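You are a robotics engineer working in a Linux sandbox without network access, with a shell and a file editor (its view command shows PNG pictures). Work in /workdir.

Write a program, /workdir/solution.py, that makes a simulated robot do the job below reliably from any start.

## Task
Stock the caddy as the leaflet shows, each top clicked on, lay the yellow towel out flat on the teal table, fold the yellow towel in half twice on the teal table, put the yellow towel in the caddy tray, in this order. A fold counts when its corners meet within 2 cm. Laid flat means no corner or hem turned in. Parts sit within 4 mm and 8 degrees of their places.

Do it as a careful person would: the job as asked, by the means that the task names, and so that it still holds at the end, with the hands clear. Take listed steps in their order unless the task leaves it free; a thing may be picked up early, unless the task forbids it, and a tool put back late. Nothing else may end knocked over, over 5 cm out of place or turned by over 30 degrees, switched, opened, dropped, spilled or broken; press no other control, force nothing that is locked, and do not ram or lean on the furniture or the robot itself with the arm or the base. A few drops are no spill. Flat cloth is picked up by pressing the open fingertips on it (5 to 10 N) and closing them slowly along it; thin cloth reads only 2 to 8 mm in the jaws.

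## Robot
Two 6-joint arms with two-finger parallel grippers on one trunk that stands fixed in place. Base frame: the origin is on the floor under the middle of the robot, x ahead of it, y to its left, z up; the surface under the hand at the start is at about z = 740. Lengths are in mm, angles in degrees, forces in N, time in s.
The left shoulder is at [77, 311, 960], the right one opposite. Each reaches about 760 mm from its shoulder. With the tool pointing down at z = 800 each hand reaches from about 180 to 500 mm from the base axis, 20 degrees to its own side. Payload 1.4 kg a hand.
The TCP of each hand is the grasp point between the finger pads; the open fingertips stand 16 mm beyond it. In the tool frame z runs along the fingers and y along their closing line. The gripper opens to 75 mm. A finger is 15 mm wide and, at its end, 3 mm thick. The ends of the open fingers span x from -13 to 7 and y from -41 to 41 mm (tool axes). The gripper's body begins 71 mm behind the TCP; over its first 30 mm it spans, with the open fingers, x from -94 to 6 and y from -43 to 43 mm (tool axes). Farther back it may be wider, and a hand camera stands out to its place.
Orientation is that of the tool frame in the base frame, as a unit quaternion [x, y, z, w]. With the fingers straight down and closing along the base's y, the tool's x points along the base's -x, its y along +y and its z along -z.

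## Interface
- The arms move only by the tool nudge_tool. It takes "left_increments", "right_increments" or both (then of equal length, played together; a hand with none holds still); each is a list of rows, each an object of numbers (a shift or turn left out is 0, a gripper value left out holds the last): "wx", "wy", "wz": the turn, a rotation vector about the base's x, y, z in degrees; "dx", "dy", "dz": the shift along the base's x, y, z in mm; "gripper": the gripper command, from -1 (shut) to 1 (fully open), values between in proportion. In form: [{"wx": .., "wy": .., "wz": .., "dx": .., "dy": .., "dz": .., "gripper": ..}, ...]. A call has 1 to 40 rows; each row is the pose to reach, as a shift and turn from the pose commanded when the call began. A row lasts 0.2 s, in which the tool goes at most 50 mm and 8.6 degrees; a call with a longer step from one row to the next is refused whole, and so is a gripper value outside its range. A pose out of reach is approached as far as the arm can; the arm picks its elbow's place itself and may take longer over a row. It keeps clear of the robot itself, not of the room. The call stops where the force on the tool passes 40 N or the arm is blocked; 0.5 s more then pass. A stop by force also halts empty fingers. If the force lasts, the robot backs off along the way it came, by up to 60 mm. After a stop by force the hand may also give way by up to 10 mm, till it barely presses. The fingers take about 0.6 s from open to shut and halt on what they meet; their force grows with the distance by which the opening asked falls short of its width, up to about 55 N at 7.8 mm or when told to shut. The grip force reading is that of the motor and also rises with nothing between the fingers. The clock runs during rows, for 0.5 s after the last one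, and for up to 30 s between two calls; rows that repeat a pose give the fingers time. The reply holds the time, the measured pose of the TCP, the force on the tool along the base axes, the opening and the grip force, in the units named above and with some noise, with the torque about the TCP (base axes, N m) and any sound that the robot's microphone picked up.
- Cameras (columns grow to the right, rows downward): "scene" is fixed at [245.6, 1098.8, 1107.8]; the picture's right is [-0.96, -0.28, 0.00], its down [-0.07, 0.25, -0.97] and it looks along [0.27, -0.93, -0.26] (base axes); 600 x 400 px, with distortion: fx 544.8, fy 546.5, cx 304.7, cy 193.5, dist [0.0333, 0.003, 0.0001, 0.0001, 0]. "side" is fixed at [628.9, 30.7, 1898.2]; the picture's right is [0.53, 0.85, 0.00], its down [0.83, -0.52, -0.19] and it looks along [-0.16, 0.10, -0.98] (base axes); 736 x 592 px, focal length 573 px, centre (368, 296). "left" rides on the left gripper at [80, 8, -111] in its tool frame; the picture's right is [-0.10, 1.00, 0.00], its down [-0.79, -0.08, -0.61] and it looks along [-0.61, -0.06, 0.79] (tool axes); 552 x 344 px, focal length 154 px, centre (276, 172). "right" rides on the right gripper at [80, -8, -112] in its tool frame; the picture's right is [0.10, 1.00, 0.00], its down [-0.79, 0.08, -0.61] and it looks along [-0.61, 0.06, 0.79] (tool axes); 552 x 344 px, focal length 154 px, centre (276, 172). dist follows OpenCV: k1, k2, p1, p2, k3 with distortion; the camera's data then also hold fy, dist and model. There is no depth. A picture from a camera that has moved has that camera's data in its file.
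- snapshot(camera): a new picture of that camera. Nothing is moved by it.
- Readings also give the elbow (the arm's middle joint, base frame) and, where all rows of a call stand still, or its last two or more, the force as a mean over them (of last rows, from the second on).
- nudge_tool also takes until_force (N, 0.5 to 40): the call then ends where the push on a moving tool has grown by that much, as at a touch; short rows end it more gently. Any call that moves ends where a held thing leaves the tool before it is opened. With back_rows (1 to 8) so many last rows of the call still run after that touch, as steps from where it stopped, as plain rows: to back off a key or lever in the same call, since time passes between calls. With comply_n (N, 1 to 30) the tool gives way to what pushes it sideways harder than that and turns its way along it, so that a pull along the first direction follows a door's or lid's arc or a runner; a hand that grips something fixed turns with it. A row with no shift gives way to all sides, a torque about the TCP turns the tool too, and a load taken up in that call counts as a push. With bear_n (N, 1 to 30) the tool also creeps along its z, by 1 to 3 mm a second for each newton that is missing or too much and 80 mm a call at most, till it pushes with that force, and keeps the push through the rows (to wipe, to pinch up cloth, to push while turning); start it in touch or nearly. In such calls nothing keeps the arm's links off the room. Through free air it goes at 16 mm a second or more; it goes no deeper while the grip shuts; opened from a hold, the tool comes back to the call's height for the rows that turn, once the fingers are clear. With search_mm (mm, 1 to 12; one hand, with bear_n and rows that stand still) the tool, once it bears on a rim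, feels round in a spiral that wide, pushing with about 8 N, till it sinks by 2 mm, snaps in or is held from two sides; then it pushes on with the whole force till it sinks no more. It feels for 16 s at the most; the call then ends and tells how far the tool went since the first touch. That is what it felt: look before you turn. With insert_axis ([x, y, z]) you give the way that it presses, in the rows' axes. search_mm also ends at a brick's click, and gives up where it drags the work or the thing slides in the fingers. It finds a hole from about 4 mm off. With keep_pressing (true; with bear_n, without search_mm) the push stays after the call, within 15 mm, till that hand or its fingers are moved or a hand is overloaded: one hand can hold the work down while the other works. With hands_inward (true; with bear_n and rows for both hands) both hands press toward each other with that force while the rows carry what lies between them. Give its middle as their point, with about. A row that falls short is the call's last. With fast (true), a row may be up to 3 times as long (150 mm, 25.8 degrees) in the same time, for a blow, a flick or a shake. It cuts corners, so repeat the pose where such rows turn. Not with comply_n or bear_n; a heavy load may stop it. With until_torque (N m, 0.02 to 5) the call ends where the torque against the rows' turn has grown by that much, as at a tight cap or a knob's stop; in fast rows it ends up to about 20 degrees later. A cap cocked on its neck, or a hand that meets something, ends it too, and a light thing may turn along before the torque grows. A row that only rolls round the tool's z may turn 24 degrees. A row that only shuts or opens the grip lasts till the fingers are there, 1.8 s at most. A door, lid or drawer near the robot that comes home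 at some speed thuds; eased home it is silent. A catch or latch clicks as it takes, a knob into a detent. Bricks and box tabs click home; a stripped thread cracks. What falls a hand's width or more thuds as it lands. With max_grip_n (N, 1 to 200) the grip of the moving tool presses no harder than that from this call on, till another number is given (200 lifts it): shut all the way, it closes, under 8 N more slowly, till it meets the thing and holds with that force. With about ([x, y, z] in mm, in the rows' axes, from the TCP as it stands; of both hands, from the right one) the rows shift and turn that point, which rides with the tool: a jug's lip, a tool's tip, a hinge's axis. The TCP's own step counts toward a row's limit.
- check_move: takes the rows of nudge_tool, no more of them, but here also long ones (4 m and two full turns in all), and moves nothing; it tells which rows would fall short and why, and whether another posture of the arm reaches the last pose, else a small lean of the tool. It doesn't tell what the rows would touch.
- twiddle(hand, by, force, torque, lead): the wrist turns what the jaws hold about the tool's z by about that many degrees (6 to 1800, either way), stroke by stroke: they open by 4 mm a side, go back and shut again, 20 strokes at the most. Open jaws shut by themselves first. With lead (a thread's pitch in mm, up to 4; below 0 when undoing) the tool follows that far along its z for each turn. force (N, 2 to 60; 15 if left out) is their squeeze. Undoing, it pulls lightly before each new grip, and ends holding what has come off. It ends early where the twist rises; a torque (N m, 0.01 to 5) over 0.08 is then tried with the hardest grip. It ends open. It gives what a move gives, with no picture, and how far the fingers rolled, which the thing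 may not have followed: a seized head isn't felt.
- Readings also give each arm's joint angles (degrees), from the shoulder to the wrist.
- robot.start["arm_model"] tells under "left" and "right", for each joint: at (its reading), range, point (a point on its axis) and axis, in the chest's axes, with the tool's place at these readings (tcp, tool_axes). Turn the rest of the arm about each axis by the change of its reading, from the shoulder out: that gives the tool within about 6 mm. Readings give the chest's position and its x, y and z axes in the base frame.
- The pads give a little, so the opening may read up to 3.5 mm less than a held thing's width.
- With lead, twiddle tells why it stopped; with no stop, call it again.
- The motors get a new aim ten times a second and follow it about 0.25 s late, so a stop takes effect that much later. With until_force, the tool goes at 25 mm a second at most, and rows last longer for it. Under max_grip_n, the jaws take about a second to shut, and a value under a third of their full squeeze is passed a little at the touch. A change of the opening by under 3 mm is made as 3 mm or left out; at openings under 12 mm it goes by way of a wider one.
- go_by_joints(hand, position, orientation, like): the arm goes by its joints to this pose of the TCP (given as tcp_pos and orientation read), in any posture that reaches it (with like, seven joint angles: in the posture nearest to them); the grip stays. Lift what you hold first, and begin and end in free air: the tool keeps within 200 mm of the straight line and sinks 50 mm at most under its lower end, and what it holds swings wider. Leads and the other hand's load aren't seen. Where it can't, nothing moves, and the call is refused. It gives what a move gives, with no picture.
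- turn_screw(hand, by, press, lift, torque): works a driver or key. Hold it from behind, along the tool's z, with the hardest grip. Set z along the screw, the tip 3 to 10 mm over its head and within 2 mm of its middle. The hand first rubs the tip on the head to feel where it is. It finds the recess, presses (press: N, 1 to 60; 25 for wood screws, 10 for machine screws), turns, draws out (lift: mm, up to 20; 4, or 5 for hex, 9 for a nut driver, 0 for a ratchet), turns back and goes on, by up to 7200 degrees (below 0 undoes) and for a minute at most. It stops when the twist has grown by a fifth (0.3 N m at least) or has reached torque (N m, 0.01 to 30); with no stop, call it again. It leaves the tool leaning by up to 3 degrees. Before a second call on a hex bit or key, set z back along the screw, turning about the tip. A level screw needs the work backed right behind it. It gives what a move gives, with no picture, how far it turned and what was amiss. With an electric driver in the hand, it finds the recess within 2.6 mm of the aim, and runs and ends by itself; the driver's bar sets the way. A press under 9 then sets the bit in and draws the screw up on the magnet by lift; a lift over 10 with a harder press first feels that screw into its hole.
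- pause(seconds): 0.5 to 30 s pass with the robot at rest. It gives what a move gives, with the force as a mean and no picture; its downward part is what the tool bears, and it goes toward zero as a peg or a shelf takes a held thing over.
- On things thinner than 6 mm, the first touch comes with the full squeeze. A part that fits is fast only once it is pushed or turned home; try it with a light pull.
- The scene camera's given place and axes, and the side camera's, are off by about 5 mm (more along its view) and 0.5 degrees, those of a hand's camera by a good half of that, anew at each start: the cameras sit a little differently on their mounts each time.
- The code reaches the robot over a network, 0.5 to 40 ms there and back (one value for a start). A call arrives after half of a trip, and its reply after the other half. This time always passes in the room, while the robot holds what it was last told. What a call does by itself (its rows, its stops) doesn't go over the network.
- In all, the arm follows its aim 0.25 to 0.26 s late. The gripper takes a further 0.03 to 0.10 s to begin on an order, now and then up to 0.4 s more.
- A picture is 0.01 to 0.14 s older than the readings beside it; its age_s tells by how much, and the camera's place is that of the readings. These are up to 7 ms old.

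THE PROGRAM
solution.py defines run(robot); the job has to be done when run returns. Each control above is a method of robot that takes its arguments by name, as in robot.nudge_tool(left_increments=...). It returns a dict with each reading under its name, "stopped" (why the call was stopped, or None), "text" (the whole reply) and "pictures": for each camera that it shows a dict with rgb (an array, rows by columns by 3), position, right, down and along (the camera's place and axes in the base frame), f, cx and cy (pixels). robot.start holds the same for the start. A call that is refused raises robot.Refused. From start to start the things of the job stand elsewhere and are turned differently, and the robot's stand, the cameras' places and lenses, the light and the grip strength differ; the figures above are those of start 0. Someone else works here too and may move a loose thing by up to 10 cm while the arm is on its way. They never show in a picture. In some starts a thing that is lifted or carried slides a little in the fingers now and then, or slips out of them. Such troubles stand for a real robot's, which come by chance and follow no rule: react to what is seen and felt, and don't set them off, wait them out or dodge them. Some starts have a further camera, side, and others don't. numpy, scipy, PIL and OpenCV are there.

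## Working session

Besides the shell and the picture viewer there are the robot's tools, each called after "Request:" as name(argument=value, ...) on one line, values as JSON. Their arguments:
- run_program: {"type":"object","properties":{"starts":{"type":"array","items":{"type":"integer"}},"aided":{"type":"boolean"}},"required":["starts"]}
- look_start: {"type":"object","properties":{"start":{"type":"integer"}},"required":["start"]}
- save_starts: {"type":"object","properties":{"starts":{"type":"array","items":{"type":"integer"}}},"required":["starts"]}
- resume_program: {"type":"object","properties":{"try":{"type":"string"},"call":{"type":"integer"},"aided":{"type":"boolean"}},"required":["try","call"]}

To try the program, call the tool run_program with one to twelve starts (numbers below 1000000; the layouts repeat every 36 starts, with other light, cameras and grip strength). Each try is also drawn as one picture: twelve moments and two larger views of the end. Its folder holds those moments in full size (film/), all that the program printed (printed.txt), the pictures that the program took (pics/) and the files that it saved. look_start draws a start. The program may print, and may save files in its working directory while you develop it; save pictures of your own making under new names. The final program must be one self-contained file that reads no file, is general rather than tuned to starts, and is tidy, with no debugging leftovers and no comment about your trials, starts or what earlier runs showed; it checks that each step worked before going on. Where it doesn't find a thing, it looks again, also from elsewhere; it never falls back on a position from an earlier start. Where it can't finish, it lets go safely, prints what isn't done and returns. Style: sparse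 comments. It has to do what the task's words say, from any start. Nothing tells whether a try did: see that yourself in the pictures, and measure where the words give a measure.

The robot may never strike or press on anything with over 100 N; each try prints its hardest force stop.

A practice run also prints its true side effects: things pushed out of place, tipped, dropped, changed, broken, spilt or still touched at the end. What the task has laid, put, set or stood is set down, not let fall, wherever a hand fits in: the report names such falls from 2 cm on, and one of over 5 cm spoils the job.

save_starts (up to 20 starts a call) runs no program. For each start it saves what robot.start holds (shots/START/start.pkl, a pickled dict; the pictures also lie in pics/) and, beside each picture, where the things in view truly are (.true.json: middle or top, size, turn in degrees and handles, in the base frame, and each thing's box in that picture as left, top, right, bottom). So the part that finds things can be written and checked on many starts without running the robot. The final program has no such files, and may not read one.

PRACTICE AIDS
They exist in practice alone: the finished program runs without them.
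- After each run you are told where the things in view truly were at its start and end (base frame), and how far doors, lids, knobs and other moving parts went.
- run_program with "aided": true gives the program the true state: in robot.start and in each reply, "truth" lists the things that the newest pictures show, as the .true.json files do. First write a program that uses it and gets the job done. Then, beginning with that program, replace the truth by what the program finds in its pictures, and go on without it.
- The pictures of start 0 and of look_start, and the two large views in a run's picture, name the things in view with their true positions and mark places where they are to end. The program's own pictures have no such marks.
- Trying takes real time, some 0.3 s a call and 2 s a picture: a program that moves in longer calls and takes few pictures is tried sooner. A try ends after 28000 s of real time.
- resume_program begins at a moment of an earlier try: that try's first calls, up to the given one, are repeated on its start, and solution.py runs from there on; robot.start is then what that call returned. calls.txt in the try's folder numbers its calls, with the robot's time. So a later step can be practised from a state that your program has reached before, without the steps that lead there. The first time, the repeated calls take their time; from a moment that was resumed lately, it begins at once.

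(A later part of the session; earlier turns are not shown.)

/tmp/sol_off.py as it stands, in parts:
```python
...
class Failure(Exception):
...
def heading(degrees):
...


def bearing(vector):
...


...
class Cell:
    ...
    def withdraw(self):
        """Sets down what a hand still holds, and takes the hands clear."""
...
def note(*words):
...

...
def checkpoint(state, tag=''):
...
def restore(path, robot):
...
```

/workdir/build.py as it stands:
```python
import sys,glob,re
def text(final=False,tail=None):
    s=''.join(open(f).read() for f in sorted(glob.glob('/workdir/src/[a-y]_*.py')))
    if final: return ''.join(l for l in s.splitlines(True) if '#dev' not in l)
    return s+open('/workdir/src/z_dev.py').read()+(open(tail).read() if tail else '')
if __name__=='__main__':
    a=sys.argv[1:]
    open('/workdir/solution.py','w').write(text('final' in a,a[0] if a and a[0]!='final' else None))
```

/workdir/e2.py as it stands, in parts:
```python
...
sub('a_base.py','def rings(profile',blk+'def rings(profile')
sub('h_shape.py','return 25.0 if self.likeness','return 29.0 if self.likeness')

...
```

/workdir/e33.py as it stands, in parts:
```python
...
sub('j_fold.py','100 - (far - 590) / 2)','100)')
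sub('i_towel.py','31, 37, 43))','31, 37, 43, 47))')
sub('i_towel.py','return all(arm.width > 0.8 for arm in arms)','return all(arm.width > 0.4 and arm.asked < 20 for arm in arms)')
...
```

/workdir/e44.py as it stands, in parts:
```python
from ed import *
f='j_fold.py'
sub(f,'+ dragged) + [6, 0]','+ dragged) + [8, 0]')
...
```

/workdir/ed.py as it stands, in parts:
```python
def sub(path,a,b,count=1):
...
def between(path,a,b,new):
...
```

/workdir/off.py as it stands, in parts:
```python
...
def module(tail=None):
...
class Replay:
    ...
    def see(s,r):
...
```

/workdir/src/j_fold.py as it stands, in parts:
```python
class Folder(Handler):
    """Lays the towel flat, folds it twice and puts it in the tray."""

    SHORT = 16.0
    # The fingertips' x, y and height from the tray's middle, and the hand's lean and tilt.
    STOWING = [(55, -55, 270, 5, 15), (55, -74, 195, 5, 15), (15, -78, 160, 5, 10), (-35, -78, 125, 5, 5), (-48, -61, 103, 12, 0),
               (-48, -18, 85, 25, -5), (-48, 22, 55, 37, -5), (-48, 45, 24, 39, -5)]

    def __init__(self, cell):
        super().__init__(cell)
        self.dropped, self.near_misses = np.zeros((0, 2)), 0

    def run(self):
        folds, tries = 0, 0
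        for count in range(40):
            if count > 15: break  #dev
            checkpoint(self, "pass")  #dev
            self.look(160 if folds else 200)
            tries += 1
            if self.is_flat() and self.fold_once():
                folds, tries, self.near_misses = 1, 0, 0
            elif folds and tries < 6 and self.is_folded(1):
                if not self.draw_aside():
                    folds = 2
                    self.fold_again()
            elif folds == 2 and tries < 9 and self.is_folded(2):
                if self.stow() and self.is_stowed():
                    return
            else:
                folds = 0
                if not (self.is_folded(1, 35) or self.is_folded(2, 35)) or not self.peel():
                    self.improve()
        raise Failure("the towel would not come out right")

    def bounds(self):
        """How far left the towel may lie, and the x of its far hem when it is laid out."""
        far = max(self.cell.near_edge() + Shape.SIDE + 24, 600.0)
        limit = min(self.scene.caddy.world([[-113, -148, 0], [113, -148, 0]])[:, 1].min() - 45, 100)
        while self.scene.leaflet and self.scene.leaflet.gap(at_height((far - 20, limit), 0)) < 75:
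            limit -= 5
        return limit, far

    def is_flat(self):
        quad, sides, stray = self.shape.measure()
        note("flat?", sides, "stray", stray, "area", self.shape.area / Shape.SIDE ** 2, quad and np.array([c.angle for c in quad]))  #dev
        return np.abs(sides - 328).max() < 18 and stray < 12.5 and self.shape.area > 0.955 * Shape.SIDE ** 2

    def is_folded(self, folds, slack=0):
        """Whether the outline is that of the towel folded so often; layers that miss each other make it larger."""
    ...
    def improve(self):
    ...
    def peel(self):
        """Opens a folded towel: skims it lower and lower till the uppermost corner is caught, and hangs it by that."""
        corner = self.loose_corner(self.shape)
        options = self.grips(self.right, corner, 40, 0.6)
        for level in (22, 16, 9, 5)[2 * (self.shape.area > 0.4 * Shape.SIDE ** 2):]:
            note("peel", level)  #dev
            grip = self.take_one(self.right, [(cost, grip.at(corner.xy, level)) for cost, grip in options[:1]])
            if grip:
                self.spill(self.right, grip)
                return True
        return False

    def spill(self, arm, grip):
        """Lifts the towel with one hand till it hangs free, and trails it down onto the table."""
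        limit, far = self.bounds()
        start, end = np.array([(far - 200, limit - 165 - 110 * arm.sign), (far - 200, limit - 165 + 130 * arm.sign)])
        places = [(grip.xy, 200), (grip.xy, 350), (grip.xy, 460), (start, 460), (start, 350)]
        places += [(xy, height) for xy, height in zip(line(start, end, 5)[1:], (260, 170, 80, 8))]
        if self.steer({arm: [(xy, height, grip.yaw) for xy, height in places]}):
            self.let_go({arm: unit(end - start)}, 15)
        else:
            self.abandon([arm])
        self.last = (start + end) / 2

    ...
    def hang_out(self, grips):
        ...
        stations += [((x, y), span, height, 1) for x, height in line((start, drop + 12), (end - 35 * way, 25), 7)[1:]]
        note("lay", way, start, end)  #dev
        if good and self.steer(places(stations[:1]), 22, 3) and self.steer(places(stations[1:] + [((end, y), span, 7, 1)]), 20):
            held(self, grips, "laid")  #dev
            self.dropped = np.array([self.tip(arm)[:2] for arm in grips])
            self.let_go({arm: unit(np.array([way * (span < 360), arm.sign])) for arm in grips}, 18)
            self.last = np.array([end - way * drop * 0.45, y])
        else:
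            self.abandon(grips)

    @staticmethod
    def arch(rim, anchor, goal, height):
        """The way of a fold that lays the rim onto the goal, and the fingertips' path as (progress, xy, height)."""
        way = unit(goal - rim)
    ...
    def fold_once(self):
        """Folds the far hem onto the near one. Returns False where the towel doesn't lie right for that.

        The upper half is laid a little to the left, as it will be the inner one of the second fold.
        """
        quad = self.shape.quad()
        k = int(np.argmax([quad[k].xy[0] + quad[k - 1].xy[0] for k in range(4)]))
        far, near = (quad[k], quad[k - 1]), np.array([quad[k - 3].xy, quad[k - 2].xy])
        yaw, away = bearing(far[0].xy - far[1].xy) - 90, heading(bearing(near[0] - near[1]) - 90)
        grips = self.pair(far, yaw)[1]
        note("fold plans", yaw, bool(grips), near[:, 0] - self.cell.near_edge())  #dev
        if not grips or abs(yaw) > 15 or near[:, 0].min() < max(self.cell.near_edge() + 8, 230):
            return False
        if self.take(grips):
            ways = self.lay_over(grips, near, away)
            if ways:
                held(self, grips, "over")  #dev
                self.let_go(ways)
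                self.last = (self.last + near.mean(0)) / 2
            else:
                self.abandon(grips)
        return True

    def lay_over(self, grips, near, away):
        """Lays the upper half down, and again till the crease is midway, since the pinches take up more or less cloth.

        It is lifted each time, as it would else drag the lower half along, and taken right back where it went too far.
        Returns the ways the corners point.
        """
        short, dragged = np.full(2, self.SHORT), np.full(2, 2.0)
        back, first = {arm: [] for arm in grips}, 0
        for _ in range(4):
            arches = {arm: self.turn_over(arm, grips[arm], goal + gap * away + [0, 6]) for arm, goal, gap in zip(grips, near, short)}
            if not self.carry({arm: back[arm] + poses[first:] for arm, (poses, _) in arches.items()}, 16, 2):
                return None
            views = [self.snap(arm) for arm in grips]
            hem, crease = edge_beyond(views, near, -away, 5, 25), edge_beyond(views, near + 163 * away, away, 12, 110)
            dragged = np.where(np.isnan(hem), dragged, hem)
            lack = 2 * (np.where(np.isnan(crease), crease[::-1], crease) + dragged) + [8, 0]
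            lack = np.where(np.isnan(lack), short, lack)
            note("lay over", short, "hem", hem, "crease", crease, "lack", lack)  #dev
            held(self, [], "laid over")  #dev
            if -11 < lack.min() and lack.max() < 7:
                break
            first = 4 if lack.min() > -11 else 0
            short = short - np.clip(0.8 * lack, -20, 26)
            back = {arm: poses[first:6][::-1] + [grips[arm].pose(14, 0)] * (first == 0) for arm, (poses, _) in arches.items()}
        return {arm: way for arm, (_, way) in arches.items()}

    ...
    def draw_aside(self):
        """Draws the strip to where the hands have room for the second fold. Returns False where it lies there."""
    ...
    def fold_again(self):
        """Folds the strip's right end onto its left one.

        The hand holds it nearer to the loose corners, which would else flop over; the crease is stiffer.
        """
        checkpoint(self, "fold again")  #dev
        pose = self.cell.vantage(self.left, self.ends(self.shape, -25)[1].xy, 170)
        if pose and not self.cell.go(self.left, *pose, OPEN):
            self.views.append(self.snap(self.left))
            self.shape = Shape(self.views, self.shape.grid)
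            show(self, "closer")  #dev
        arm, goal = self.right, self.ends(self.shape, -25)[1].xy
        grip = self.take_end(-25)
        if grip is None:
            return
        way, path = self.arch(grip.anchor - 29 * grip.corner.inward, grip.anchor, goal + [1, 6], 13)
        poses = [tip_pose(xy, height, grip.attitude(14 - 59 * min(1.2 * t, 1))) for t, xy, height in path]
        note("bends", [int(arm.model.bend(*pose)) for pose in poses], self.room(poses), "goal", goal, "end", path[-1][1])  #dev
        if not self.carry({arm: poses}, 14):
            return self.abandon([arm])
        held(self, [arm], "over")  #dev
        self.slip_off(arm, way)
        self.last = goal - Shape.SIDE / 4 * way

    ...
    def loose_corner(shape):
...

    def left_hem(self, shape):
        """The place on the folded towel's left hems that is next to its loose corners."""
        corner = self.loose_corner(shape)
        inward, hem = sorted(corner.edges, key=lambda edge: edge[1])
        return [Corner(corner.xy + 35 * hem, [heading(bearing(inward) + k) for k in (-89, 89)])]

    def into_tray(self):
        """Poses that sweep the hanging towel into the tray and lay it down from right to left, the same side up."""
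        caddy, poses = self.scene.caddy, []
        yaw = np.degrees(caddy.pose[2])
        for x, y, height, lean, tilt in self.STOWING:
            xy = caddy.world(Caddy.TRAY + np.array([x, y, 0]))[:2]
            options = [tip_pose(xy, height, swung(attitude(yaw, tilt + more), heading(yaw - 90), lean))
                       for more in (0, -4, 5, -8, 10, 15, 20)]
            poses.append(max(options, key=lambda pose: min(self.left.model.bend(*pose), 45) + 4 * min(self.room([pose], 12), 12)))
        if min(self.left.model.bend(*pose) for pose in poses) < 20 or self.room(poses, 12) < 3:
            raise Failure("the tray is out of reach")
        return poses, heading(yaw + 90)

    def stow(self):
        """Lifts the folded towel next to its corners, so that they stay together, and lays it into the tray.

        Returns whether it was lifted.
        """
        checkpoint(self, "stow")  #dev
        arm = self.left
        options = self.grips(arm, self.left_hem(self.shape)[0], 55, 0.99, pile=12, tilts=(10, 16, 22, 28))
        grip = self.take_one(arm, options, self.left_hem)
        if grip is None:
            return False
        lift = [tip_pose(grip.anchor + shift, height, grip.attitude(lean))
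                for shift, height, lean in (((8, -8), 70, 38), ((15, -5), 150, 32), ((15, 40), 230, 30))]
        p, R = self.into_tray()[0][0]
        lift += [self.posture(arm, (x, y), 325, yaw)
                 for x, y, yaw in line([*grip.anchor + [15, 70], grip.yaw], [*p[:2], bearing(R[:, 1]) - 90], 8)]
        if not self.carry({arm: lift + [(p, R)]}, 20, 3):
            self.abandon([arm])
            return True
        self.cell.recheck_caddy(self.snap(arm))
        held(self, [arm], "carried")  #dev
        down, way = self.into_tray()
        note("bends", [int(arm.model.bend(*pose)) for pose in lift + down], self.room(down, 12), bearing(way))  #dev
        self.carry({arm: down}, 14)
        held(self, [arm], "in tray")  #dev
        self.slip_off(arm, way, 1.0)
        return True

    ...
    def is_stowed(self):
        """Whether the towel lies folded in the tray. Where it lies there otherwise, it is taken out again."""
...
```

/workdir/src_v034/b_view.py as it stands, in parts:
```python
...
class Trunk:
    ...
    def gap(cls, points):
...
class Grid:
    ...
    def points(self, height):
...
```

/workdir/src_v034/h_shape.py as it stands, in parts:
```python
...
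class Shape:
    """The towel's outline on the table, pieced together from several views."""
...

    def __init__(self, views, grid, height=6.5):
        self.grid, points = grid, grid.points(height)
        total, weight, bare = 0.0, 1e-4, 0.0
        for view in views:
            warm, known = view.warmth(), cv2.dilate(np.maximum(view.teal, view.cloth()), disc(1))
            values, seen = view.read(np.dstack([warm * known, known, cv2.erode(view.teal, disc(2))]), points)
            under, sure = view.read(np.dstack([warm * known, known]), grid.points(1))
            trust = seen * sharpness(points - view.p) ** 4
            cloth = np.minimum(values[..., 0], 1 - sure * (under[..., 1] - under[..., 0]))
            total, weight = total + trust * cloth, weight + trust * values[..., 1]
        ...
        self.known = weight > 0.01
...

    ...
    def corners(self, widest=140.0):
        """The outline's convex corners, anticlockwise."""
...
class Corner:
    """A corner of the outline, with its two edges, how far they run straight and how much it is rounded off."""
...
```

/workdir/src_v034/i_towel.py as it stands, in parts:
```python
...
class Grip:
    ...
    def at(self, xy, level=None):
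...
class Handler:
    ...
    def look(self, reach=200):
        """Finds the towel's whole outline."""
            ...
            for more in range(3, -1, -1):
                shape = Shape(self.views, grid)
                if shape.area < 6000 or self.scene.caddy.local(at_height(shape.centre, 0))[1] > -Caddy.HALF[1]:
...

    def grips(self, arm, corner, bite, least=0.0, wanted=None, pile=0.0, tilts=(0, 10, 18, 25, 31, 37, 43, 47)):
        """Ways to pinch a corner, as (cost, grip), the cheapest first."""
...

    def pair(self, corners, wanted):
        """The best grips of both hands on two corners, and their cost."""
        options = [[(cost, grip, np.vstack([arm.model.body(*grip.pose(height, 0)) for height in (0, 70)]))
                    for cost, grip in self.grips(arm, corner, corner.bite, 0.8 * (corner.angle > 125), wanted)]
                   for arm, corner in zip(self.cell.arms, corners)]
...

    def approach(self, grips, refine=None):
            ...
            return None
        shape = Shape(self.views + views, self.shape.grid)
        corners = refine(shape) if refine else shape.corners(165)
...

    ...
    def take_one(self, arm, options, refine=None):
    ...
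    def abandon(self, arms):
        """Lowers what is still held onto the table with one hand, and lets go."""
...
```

```bash
cd /workdir; cp -r src src_v035; cat > e1.py <<'EOF'
from ed import *
f='j_fold.py'
sub(f,"SHORT = 16.0","SHORT = 14.0")
between(f,"    def __init__(self, cell):\n        super()","    def bounds(self):",'''    def __init__(self, cell):
        super().__init__(cell)
        self.folds, self.tries, self.slips = 0, 0, 0
        self.dropped, self.near_misses = np.zeros((0, 2)), 0

    def run(self):
        setbacks = 0
        for count in range(45):
            if count > 11: break  #dev
            checkpoint(self, "pass")  #dev
            try:
                if self.advance():
                    return
            except Failure as failure:  #dev
                note("FAILURE", failure)  #dev
                setbacks += 1  #dev
                if setbacks > 3:  #dev
                    raise  #dev
                self.cell.withdraw()  #dev
            except Failure:
                setbacks += 1
                if setbacks > 3:
                    raise
                self.cell.withdraw()
        raise Failure("the towel would not come out right")

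    def advance(self):
        """Looks how the towel lies and takes the step that is due. Returns whether the job is done."""
        self.look(160 if self.folds else 200)
        self.tries += 1
        if self.is_flat() and self.fold_once():
            self.folds, self.tries, self.near_misses = 1, 0, 0
        elif self.folds and self.tries < 6 and self.is_folded(1):
            if not self.draw_aside():
                self.folds = 2
                self.fold_again()
        elif self.folds == 2 and self.tries < 9 and self.is_folded(2):
            return self.stow() and self.is_stowed()
        else:
            self.folds = 0
            if not (self.is_folded(1, 35) or self.is_folded(2, 35)) or not self.peel():
                self.improve()
        return False

''')
between(f,"        corner = self.loose_corner(self.shape)\n        options = self.grips(self.right, corner, 40","    def spill(self",'''        corner = self.loose_corner(self.shape)
        options = [(cost + 10 * (arm is self.left), arm, grip) for arm in self.cell.arms
                   for cost, grip in self.grips(arm, corner, 40, 0.6)[:1]]
        for level in (22, 16, 9, 5)[2 * (self.shape.area > 0.4 * Shape.SIDE ** 2):] if options else ():
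            cost, arm, grip = min(options, key=lambda option: option[0])
            note("peel", arm.side, level)  #dev
            grip = self.take_one(arm, [(cost, grip.at(corner.xy, level))])
            if grip:
                self.spill(arm, grip)
                return True
        return False

''')
sub(f,"grips = self.pair(far, yaw)[1]","grips = self.pair(far, yaw, 7 * (self.slips > 1))[1]")
sub(f,'''            else:
                self.abandon(grips)
        return True

    def lay_over''','''            else:
                self.slips += 1
                self.abandon(grips)
        return True

    def lay_over''')
sub(f,"+ [0, 6]) for arm, goal, gap","+ [0, 9]) for arm, goal, gap")
sub(f,"+ dragged) + [8, 0]","+ dragged) + [6, 8]")
sub(f,"if -11 < lack.min() and lack.max() < 7:","if -15 < lack.min() and lack.max() < 11:")
sub(f,"first = 4 if lack.min() > -11 else 0","first = 4 if lack.min() > -15 else 0")
sub(f,"np.clip(0.8 * lack, -20, 26)","np.clip(0.9 * lack, -20, 32)")
sub(f,"goal + [1, 6], 13)","goal + [3, 7], 13)")
sub(f,"self.shape = Shape(self.views, self.shape.grid)","self.shape = Shape(self.views, self.shape.grid, self.scene.caddy)")
between(f,"    def left_hem(self, shape):","    def into_tray",'''    def left_hem(self, shape, along):
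        """The place on the folded towel's left hems that is so far from its loose corners."""
        corner = self.loose_corner(shape)
        inward, hem = sorted(corner.edges, key=lambda edge: edge[1])
        return [Corner(corner.xy + along * hem, [heading(bearing(inward) + k) for k in (-89, 89)])]

''')
between(f,"        options = self.grips(arm, self.left_hem(self.shape)[0]","        if grip is None:\n            return False",'''        for along in (35, 50, 65, 80):
            options = self.grips(arm, self.left_hem(self.shape, along)[0], 55, 0.99, pile=12, tilts=(10, 16, 22, 28, 5, 0))
            if options:
                break
        else:
            self.tries = 9
        grip = self.take_one(arm, options, lambda shape: self.left_hem(shape, along))
''')
f='i_towel.py'
sub(f,"shape = Shape(self.views, grid)","shape = Shape(self.views, grid, self.scene.caddy)")
sub(f,"shape = Shape(self.views + views, self.shape.grid)","shape = Shape(self.views + views, self.shape.grid, self.scene.caddy)")
sub(f,"def pair(self, corners, wanted):","def pair(self, corners, wanted, deeper=0.0):")
sub(f,"self.grips(arm, corner, corner.bite, 0.8 * (corner.angle > 125), wanted)]","self.grips(arm, corner, corner.bite + deeper, 0.8 * (corner.angle > 125), wanted)]")
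f='h_shape.py'
sub(f,"def __init__(self, views, grid, height=6.5):\n        self.grid, points = grid, grid.points(height)\n        total, weight, bare = 0.0, 1e-4, 0.0",
"def __init__(self, views, grid, caddy):\n        self.grid, points = grid, grid.points(6.5)\n        total, weight, bare = 0.0, 1e-4, 1.0 * (caddy.gap(points) < 2)")
EOF
python3 e1.py; grep -n "Shape(" src/*.py; cat src/b_view.py
```

```text
src/i_towel.py:114:                shape = Shape(self.views, grid, self.scene.caddy)
src/i_towel.py:168:        shape = Shape(self.views + views, self.shape.grid, self.scene.caddy)
src/j_fold.py:320:            self.shape = Shape(self.views, self.shape.grid, self.scene.caddy)


def finger(side, opening):
    """The corners of a finger in the tool frame."""
    corners = [(5, 0, 17), (-8, 0, 17), (5, 3, 17), (-8, 3, 17), (5, 8, -11), (-22, 0, -4), (-40, 0, -24),
               (5, 25, -52), (5, 25, -69), (5, 0, -69), (-60, 0, -69), (5, 5, -85)]
    return (np.array(corners, float) + [0, opening / 2, 0]) * [1, side, 1]


HAND = np.array([(x, y, z) for x, z in ((5, -57), (5, -90), (-20, -125), (-90, -125), (-90, -71))
                 for y in (-45, 45)], float)


def sample(image, pixels):
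    flat = np.asarray(pixels, np.float32).reshape(-1, 2) - 0.5
    padded = np.r_[flat, np.zeros((-len(flat) % 1024 + 1024, 2), np.float32)].reshape(-1, 1024, 2)
    values = cv2.remap(image, padded, None, cv2.INTER_LINEAR, borderMode=cv2.BORDER_CONSTANT)
    return values.reshape((-1,) + image.shape[2:])[:len(flat)].reshape(pixels.shape[:-1] + image.shape[2:])


def blur(image, sigma):
    return cv2.GaussianBlur(np.asarray(image, np.float32), (0, 0), sigma)


def disc(radius):
    size = 2 * int(round(radius)) + 1
    return cv2.getStructuringElement(cv2.MORPH_ELLIPSE, (size, size))


def mean_under(image, kernel):
    return cv2.filter2D(np.float32(image), -1, np.float32(kernel / kernel.sum()), borderType=cv2.BORDER_CONSTANT)


def paint(mask, pixels, value, grow=0):
    hull = cv2.convexHull(np.clip(pixels, -2000, 2000).round().astype(np.int32))
    cv2.fillConvexPoly(mask, hull, value)
    if grow:
        cv2.polylines(mask, [hull], True, value, 2 * grow)


def find_edges(image, at, normals, span, weights=None):
    """The strongest colour step across each point (toward the given colour, if any), and its size."""
    steps = np.arange(-span - 1.5, span + 1.6, 0.5)
    profile = sample(image, at[:, None] + steps[:, None] * normals[:, None])
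    jump, steps = profile[:, 4:] - profile[:, :-4], steps[2:-2]
    size = norm(jump, axis=2) / np.sqrt(3) if weights is None else jump @ weights
    best = np.argmax(size * np.exp(-0.25 * (steps / span) ** 2), axis=1)
    inner, rows = np.clip(best, 1, len(steps) - 2), np.arange(len(at))
    before, peak, after = (size[rows, inner + k] for k in (-1, 0, 1))
    offset = steps[inner] + 0.25 * np.clip((before - after) / np.minimum(before - 2 * peak + after, -1e-6), -2, 2)
    return at + offset[:, None] * normals, np.where(best == inner, peak, 0)


class Trunk:
    """The slab that carries the robot's shoulders."""

    FRONT, TOP, SIDE = 152.0, 885.0, 400.0

    @classmethod
    def gap(cls, points):
        return np.maximum(points[..., 0] - cls.FRONT, points[..., 2] - cls.TOP)

    @classmethod
    def hides(cls, eye, rays):
        x, y = (eye[k] + rays[..., k] * (cls.TOP - eye[2]) / np.minimum(rays[..., 2], -1e-3) for k in (0, 1))
        return (eye[2] > cls.TOP) & (x < cls.FRONT + 3) & (x > -200) & (np.abs(y) < cls.SIDE)


class View:
    """A picture of a hand camera, with its pose and the edges that were matched in it."""

    TEAL = np.array([-0.31, -0.02])
    # Ranges of red, blue and lightness.
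    SHADES = {"teal": ((-9, -0.16), (-0.15, 0.2), (-1.2, 9)), "wood": ((0.15, 0.6), (-0.7, -0.2), (-9, 9)),
              "yellow": ((-0.1, 0.45), (-9, -0.65), (-9, 9)), "cream": ((-0.14, 0.18), (-0.65, -0.22), (0.15, 9)),
              "white": ((-0.12, 0.15), (-0.2, 0.1), (-0.05, 9)), "grey": ((-0.12, 0.2), (-0.15, 0.1), (-9, -0.05)),
              "green": ((-9, -0.1), (-9, -0.16), (-9, 9)), "purple": ((0.05, 9), (0.3, 9), (-9, 9)),
              "black": ((-0.15, 0.2), (-0.2, 0.15), (-9, 0.3)), "navy": ((-0.15, 0.35), (0.15, 0.9), (-9, 0)),
              "orange": ((0.55, 9), (-9, -0.2), (-9, 9))}

    def __init__(self, model, q, opening, picture):
        self.model, self.q, self.opening = model, q, opening
        self.focal, self.centre = picture["f"], np.array([picture["cx"], picture["cy"]])
        self.rgb = picture["rgb"].astype(np.float32)
        self.play, self.marks = np.zeros(6), []
        self.place()
        self.mask_hand()
        self.classify()

    def place(self):
        p, R, self.slope = self.model.camera(self.q)
        self.p, self.R = p + self.play[:3], turn(self.play[3:]) @ R
        joints = self.slope[:, :6] * self.model.PLAY
        self.slack = joints @ joints.T + np.diag([0.3] * 3 + [5e-4] * 3) ** 2

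    def forget(self):
        self.rgb = self.clear = self.red = self.blue = self.light = self.teal = self.wood = None

    def pixels(self, seen):
        return self.centre + self.focal * seen[..., :2] / np.maximum(seen[..., 2:], 1)

    def project(self, points):
        return self.pixels((points - self.p) @ self.R)

    def project_tool(self, points):
        shift, axes = self.model.eye()
        return self.pixels((points - shift) @ axes)

    def rays(self, pixels):
        return (pixels - self.centre) / self.focal @ self.R[:, :2].T + self.R[:, 2]

    def tool(self):
        shift, axes = self.model.eye()
        R = self.R @ axes.T
        return self.p - R @ shift, R

    def gradient(self, points, normals):
        """How far each point's image moves along its normal per mm that the point moves."""
        seen = (points - self.p) @ self.R
        across = np.c_[normals, -(normals * seen[:, :2]).sum(1) / seen[:, 2]]
        return self.focal / seen[:, 2:] * across @ self.R.T

    def mask_hand(self):
        mask = np.zeros(self.rgb.shape[:2], np.uint8)
        mask[3:-3, 3:-3] = 1
        for corners in (finger(-1, self.opening), finger(1, self.opening), HAND):
            paint(mask, self.project_tool(corners), 0, 10 if self.model.fingers is None else 2)
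        rays = self.rays(np.dstack(np.meshgrid(np.arange(mask.shape[1]), np.arange(mask.shape[0]))))
        self.clear = (mask * ~Trunk.hides(self.p, rays)).astype(np.float32)

    def without(self, clouds):
        """The same view, blind where these convex things are."""
        view = copy.copy(self)
        view.clear = self.clear.copy()
        for cloud in clouds:
            if ((cloud - self.p) @ self.R[:, 2]).min() > 10:
                paint(view.clear, self.project(cloud), 0, 1)
        return view

    def classify(self):
        """Colours as log ratios to green, with the cast taken out by the table's own colour."""
        logs = np.log(blur(self.rgb, 0.7) + 4)
        red, blue, light = logs[..., 0] - logs[..., 1], logs[..., 2] - logs[..., 1], logs[..., 1]
        table = (red < -0.15) & (np.abs(blue) < 0.2) & (light > 3.8) & (self.clear > 0)
        cast, level = np.zeros(2), np.log(110)
        if table.sum() > 2000:
            cast, level = [np.median(red[table]), np.median(blue[table])] - self.TEAL, np.percentile(light[table], 70)
        self.red, self.blue, self.light = red - np.float32(cast[0]), blue - np.float32(cast[1]), light - np.float32(level)
        self.teal, self.wood = self.shade("teal"), self.shade("wood")

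    def shade(self, name):
        inside = np.ones(self.red.shape, bool)
        for channel, (low, high) in zip((self.red, self.blue, self.light), self.SHADES[name]):
            inside &= (channel > low) & (channel < high)
        if name == "black":
            inside |= self.light < -1.2
        return inside.astype(np.float32)

    def cloth(self):
        return np.float32((self.red > -0.12) & (self.blue < -0.3) & (self.red < -0.08 - 0.4 * self.blue))

    def warmth(self):
        """From 0 on the table to 1 on the towel, and in proportion on the edge between them."""
        return np.clip(0.5 + 2.5 * (np.exp(self.red) - np.exp(self.blue) - 0.1), 0, 1)

    def sees(self, points):
        return (sample(self.clear, self.project(points)) > 0.9) & ((points - self.p) @ self.R[:, 2] > 20)

    def across(self, points, tangents):
        at = self.project(points)
        along = unit(self.project(points + 0.5 * tangents) - at)
        return at, np.c_[-along[:, 1], along[:, 0]]

    def read(self, image, points):
        """An image's values at points of the room, and whether the points are in sight."""
        pixels = self.project(points)
        return sample(image, pixels), sample(self.clear, pixels) * ((points - self.p) @ self.R[:, 2] > 20)


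class Grid:
    """A patch of the table, rows along x and columns along y."""

    def __init__(self, low, high, step):
        self.low, self.step = np.array(low, float), step
        x, y = (np.arange(a, b, step) for a, b in zip(low, high))
        self.xy = np.stack(np.meshgrid(x, y, indexing="ij"), axis=-1).astype(np.float32)

    def points(self, height):
        return np.dstack([self.xy, np.full(self.xy.shape[:2], TABLE + height, np.float32)])

    def average(self, views, pick, height, doubt=0.2, radius=0.0):
        """The mean of what the views show on a level plane (or on the sides of cylinders with that radius),
        and how much of it they see."""
        points, total, weight = self.points(height), 0.0, 0.0
        for view in views:
            offset = view.p - points
            normals = unit(offset * [1, 1, 0]) if radius else UP
            values, seen = view.read(pick(view), points + radius * normals)
            facing = np.clip((unit(offset - radius * normals) * normals).sum(2), 0, 1)
            seen = (seen * (300 / norm(offset, axis=2)) ** 2 * facing).astype(np.float32)
            total, weight = total + values * (seen if values.ndim == 2 else seen[..., None]), weight + seen
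        share = weight + doubt + 1e-6
        return total / (share if total.ndim == 2 else share[..., None]), weight / share

    def best(self, score):
        cell = np.unravel_index(np.argmax(score), score.shape)
        return self.xy[cell].astype(float), float(score[cell])

    def patch(self, radius):
        reach = self.step * np.ceil(radius / self.step)
        return Grid((-reach, -reach), (reach + self.step / 2, reach + self.step / 2), self.step).xy

    def cells(self, xy):
        return ((np.asarray(xy) - self.low) / self.step)[..., ::-1]


def fit_fingers(views):
    """Finds the open fingers in the mean of the views: the fingertips' middle in the camera's frame."""
    view, image = views[0], np.mean([view.rgb for view in views], axis=0)
    inner = np.array([(-8.8, 0.8, 14.5), (-22.8, 0.8, -4.5), (-40.8, 0.8, -24.5)], float)
    outer = np.array([(4.2, 3.8, 14.5), (4.2, 8.6, -11.5), (4.2, 24.3, -48.5)], float)
    points, tangents = [], []
    for side in (-1, 1):
        for edge, way in ((inner, 1), (outer, -1)):
            edge = (edge + [0, view.opening / 2, 0]) * [1, side, 1]
            for a, b in zip(edge, edge[1:]):
                points.append(line(a, b, 10, 0.1))
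                tangents.append(np.tile(unit(b - a) * side * way, (10, 1)))
    shift, axes = view.model.eye()
    points, tangents = (np.vstack(points) - shift) @ axes, np.vstack(tangents) @ axes
    along = unit(view.pixels(points + tangents) - view.pixels(points))
    normals, moved = np.c_[-along[:, 1], along[:, 0]], np.zeros(3)
    for span in (14, 10, 6, 4, 3, 2, 2):
        seen = points + moved
        at = view.pixels(seen)
        found, size = find_edges(image, at, normals, span, np.array([0, 0.5, 0.5]))
        miss = ((found - at) * normals).sum(1)
        J = view.focal / seen[:, 2:] * np.c_[normals, -(normals * seen[:, :2]).sum(1) / seen[:, 2]]
        weight = (size > 5) / (1 + (miss / (0.4 * span)) ** 2)
        moved = moved + np.linalg.solve(J.T @ (J * weight[:, None]) + 0.02 * np.eye(3), J.T @ (weight * miss))
    if np.mean((size > 5) & (np.abs(miss) < 1)) > 0.6:
        view.model.fingers = (np.zeros(3) - shift) @ axes + moved
```

```bash
cd /workdir; cat > e2.py <<'EOF'
from ed import *
f='j_fold.py'
between(f,"            except Failure as failure:  #dev","                setbacks += 1\n                if setbacks > 3:\n                    raise\n                self.cell.withdraw()\n        raise",'''            except Failure:
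                note("FAILURE", traceback.format_exc()[-300:])  #dev
''')
EOF
python3 e2.py; sed -n 1,50p src/j_fold.py; cat > t71.py <<'EOF'
from off import *
import glob
m=module()
for run in sys.argv[1:]:
  run,k=run.split(':')
  sts=sorted(glob.glob(f'runs/{run}/state_*.pkl'))
  for st in [sts[int(i)] for i in k.split(',')]:
    stop=int(st[-8:-4])
    r=Replay(run,m); r.i=stop; s=m.restore(st,r); r.see(r.c[stop][2])
    for a,v in (('folds',0),('tries',0),('slips',0)):
        if not hasattr(s,a): setattr(s,a,v)
    if os.environ.get('FOLDS'): s.folds=int(os.environ['FOLDS'])
    try: s.run()
    except End as e: print('END',e,r.i,len(r.c))
EOF
grep -n checkpoint runs/035_start243/notes.txt | tail -8; FOLDS=2 python3 t71.py 035_start243:-2 | cut -c1-200
```

```text
class Folder(Handler):
    """Lays the towel flat, folds it twice and puts it in the tray."""

    SHORT = 14.0
    # The fingertips' x, y and height from the tray's middle, and the hand's lean and tilt.
    STOWING = [(55, -55, 270, 5, 15), (55, -74, 195, 5, 15), (15, -78, 160, 5, 10), (-35, -78, 125, 5, 5), (-48, -61, 103, 12, 0),
               (-48, -18, 85, 25, -5), (-48, 22, 55, 37, -5), (-48, 45, 24, 39, -5)]

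    def __init__(self, cell):
        super().__init__(cell)
        self.folds, self.tries, self.slips = 0, 0, 0
        self.dropped, self.near_misses = np.zeros((0, 2)), 0

    def run(self):
        setbacks = 0
        for count in range(45):
            if count > 11: break  #dev
            checkpoint(self, "pass")  #dev
            try:
                if self.advance():
                    return
            except Failure:
                note("FAILURE", traceback.format_exc()[-300:])  #dev
                setbacks += 1
                if setbacks > 3:
                    raise
                self.cell.withdraw()
        raise Failure("the towel would not come out right")

    def advance(self):
        """Looks how the towel lies and takes the step that is due. Returns whether the job is done."""
        self.look(160 if self.folds else 200)
        self.tries += 1
        if self.is_flat() and self.fold_once():
            self.folds, self.tries, self.near_misses = 1, 0, 0
        elif self.folds and self.tries < 6 and self.is_folded(1):
            if not self.draw_aside():
                self.folds = 2
                self.fold_again()
        elif self.folds == 2 and self.tries < 9 and self.is_folded(2):
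            return self.stow() and self.is_stowed()
        else:
            self.folds = 0
            if not (self.is_folded(1, 35) or self.is_folded(2, 35)) or not self.peel():
                self.improve()
        return False

    def bounds(self):
119:[202 283s 588r] checkpoint pass
132:[217 319s 681r] checkpoint pass
147:[242 365s 823r] checkpoint pass
162:[264 402s 923r] checkpoint pass
171:[278 435s 1014r] checkpoint pass
175:[281 441s 1024r] checkpoint fold again
183:[295 472s 1124r] checkpoint pass
188:[298 479s 1137r] checkpoint stow
[298 479s 1r] shape (328 -148 3) (333 -148 25) (331 -143 21) (328 -142 14) open 0.26 top 29.00 area 0.26 SPREAD 7.81
[298 479s 1r] flat? [172.6 166.7 168.1 159.4] stray 4.64 area 0.26 [ 94.  100.5  89.4 103.6]
[298 479s 1r] folded? 1 [170.6 176.8] fill 0.946
[298 479s 1r] folded? 2 [170.6 176.8] fill 0.946
[302 490s 1r] agrees [0. 0.]
[302 490s 1r] take left yaw -1 tilt 10 al 1.00 bite 55 [ 352.2 -138.1] moved [7.8 2. ] angle 178 true 1 at [-27.  -11.9  25. ]
[304 498s 1r] shut [(10.7, array([ 6. , -1.2,  5.5]), np.float64(2.7))]
[306 499s 1r] taken [('left', 10.6, array([ 363., -191.,   14.]))] (338 -174 8) (341 -169 53) (343 -165 27) (342 -169 15)
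[311 511s 2r] carried [('left', 10.1, array([522., 338., 266.]))] (496 353 259) (488 332 303) (495 349 286) (497 355 273)
[311 511s 2r] bends [75, 54, 48, 50, 56, 51, 50, 53, 51, 53, 51, 51, 52, 69, 87, 86, 71, 54, 53] 10.34 90.02
[313 518s 2r] in tray [('left', 10.0, array([422., 438.,  25.]))] (395 454 15) (400 461 66) (400 464 39) (399 464 28)
[318 527s 2r] end (391 463 11) (392 469 29) (395 474 21) (392 476 13) open 0.22 top 58.00 area 0.26 SPREAD 13.04
[318 527s 2r] stowed? 148.43 [[-88.   77. ]
 [-79.   75.6]]
```

```bash
cd /workdir; python3 t71.py 035_start243:-7,-6 | cut -c1-160 | tail -22; grep -n "checkpoint\|peel" runs/035_start249/notes.txt | tail -9;  FOLDS=1 python3 t71.py 035_start249:-3 | cut -c1-160 | head; grep -h "stowed?" -A1 runs/03[45]*/notes.txt | tr -d '\n' | sed 's/\[[0-9]* [0-9]*s [0-9]*r\]/\n/g' | head -30; python3 build.py
```

```text
[281 441s 22r] folded? 1 [169.4 345.6] fill 0.945
[284 446s 23r] closer (329 -153 3) (326 -477 3) (323 -467 12) (329 -146 13) open 0.51 top 17.00 area 0.50 SPREAD 331.01
[287 453s 23r] agrees [0. 0.]
[287 453s 23r] take right yaw -1 tilt 10 al 1.00 bite 44 [ 374.9 -482.1] moved [ 1.6 -0.1] angle 177 true 1 at [-50.9   5.4   3. ]
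[289 460s 23r] shut [(9.4, array([ 0.8, -7.1,  2.1]), np.float64(6.4))]
[291 461s 23r] taken [('right', 9.0, array([ 378., -441.,   10.]))] (328 -155 3) (344 -475 3) (336 -468 8) (328 -150 13)
[291 461s 23r] bends [110, 114, 109, 106, 95, 79, 75] 25.14 goal [ 382.2 -144.5] end [ 384.3 -166.5]
[294 468s 23r] over [('right', 4.2, array([ 383., -167.,   15.]))] (328 -148 3) (360 -170 50) (339 -151 38) (328 -142 14)
[298 479s 24r] shape (326 -146 3) (331 -146 25) (329 -141 21) (326 -140 14) open 0.26 top 29.00 area 0.26 SPREAD 7.81
[298 479s 24r] flat? [172.8 166.5 168.6 159.4] stray 4.85 area 0.26 [ 93.8 100.8  88.3 104.2]
[298 479s 24r] folded? 1 [170.4 177.1] fill 0.946
[298 479s 24r] folded? 2 [170.4 177.1] fill 0.946
[302 490s 24r] agrees [0. 0.]
[302 490s 24r] take left yaw -1 tilt 10 al 1.00 bite 55 [ 352.7 -138.1] moved [7.1 1.9] angle 178 true 1 at [-29.2  -9.6  25. ]
[304 498s 24r] shut [(10.7, array([ 6.4, -1.2,  5.5]), np.float64(2.7))]
[306 499s 24r] taken [('left', 10.6, array([ 363., -191.,   14.]))] (336 -172 8) (339 -167 53) (341 -163 27) (340 -167 15)
[311 511s 24r] carried [('left', 10.1, array([522., 338., 266.]))] (496 353 259) (488 332 303) (495 349 286) (497 355 273)
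[311 511s 25r] bends [74, 54, 48, 50, 56, 51, 50, 53, 51, 53, 51, 51, 52, 69, 87, 86, 71, 54, 53] 10.34 90.02
[313 518s 25r] in tray [('left', 10.0, array([422., 438.,  25.]))] (395 454 15) (400 461 66) (400 464 39) (399 464 28)
[318 527s 25r] end (391 463 11) (392 469 29) (395 474 21) (392 476 13) open 0.22 top 58.00 area 0.26 SPREAD 13.04
[318 527s 25r] stowed? 148.43 [[-88.   77. ]
 [-79.   75.6]]
266:[436 757s 2090r] checkpoint pass
280:[462 800s 2250r] checkpoint pass
307:[494 862s 2518r] checkpoint pass
311:[500 875s 2547r] peel 9
312:[500 875s 2547r] peel 5
325:[519 909s 2785r] checkpoint pass
328:[526 918s 2810r] peel 9
333:[536 948s 2943r] checkpoint pass
347:[568 1004s 3270r] checkpoint pass
[526 918s 2r] shape (426 -343 8) (417 -18 15) (443 -15 12) (452 -342 13) open 0.54 top 18.00 area 0.54 SPREAD 328.44
[526 918s 2r] flat? [183.4 330.5 177.6 327.1] stray 8.18 area 0.54 [ 94.3  88.9  91.6 104.1]
[526 918s 2r] folded? 1 [185.5 334. ] fill 0.963
[526 918s 2r] peel right 9
[529 926s 2r] agrees [0. 0.]
[529 926s 2r] take right yaw 17 tilt 0 al 0.87 bite 40 [406.8 -16.3] moved [ 9.8 -0.8] angle 102 true 1 at [ 0.8 -0.9 15. ]
[531 932s 2r] shut [(3.0, array([ 0.2,  0.6, -3.3]), np.float64(0.1))]
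[533 934s 2r] taken [('right', 2.9, array([437., -50.,  17.]))] (426 -343 8) (434 -49 28) (444 -30 16) (452 -342 13)
[548 967s 7r] shape (320 -126 3) (410 -290 4) (426 -98 5) (398 -18 3) open 0.32 top 58.00 area 0.32 SPREAD 272.26
[548 967s 7r] flat? [107.5 298.8 119.4 101.7] stray 145.67 area 0.32 [114.1  87.1  94.3  91.5]

 stowed? 150.18 [[-88.   62.1] [-85.   79.9]]--
 stowed? 154.64 [[-85.  71.] [-76.  83.]]--
 stowed? 151.70 [[-91.  68.] [-88.  74.]]--
 stowed? 157.29 [[-91.  65.] [-82.  80.]]--
 stowed? 154.14 [[-88.   65.1] [-82.   74. ]]--
 stowed? 152.82 [[-94.  65.] [-76.  83.]]--
 stowed? 146.45 [[-94.  59.] [-76.  83.]]--
 stowed? 156.69 [[-94.   68.1] [-82.   80. ]]--
 stowed? 153.62 [[-91.  71.] [-79.  74.]]--
 stowed? 152.76 [[-90.9  62. ] [-82.   76.9]]--
 stowed? 153.03 [[-88.  68.] [-79.  80.]]--
 stowed? 148.43 [[-88.   77. ] [-79.   75.6]]--
 stowed? 153.41 [[-94.  68.] [-76.  77.]]
```

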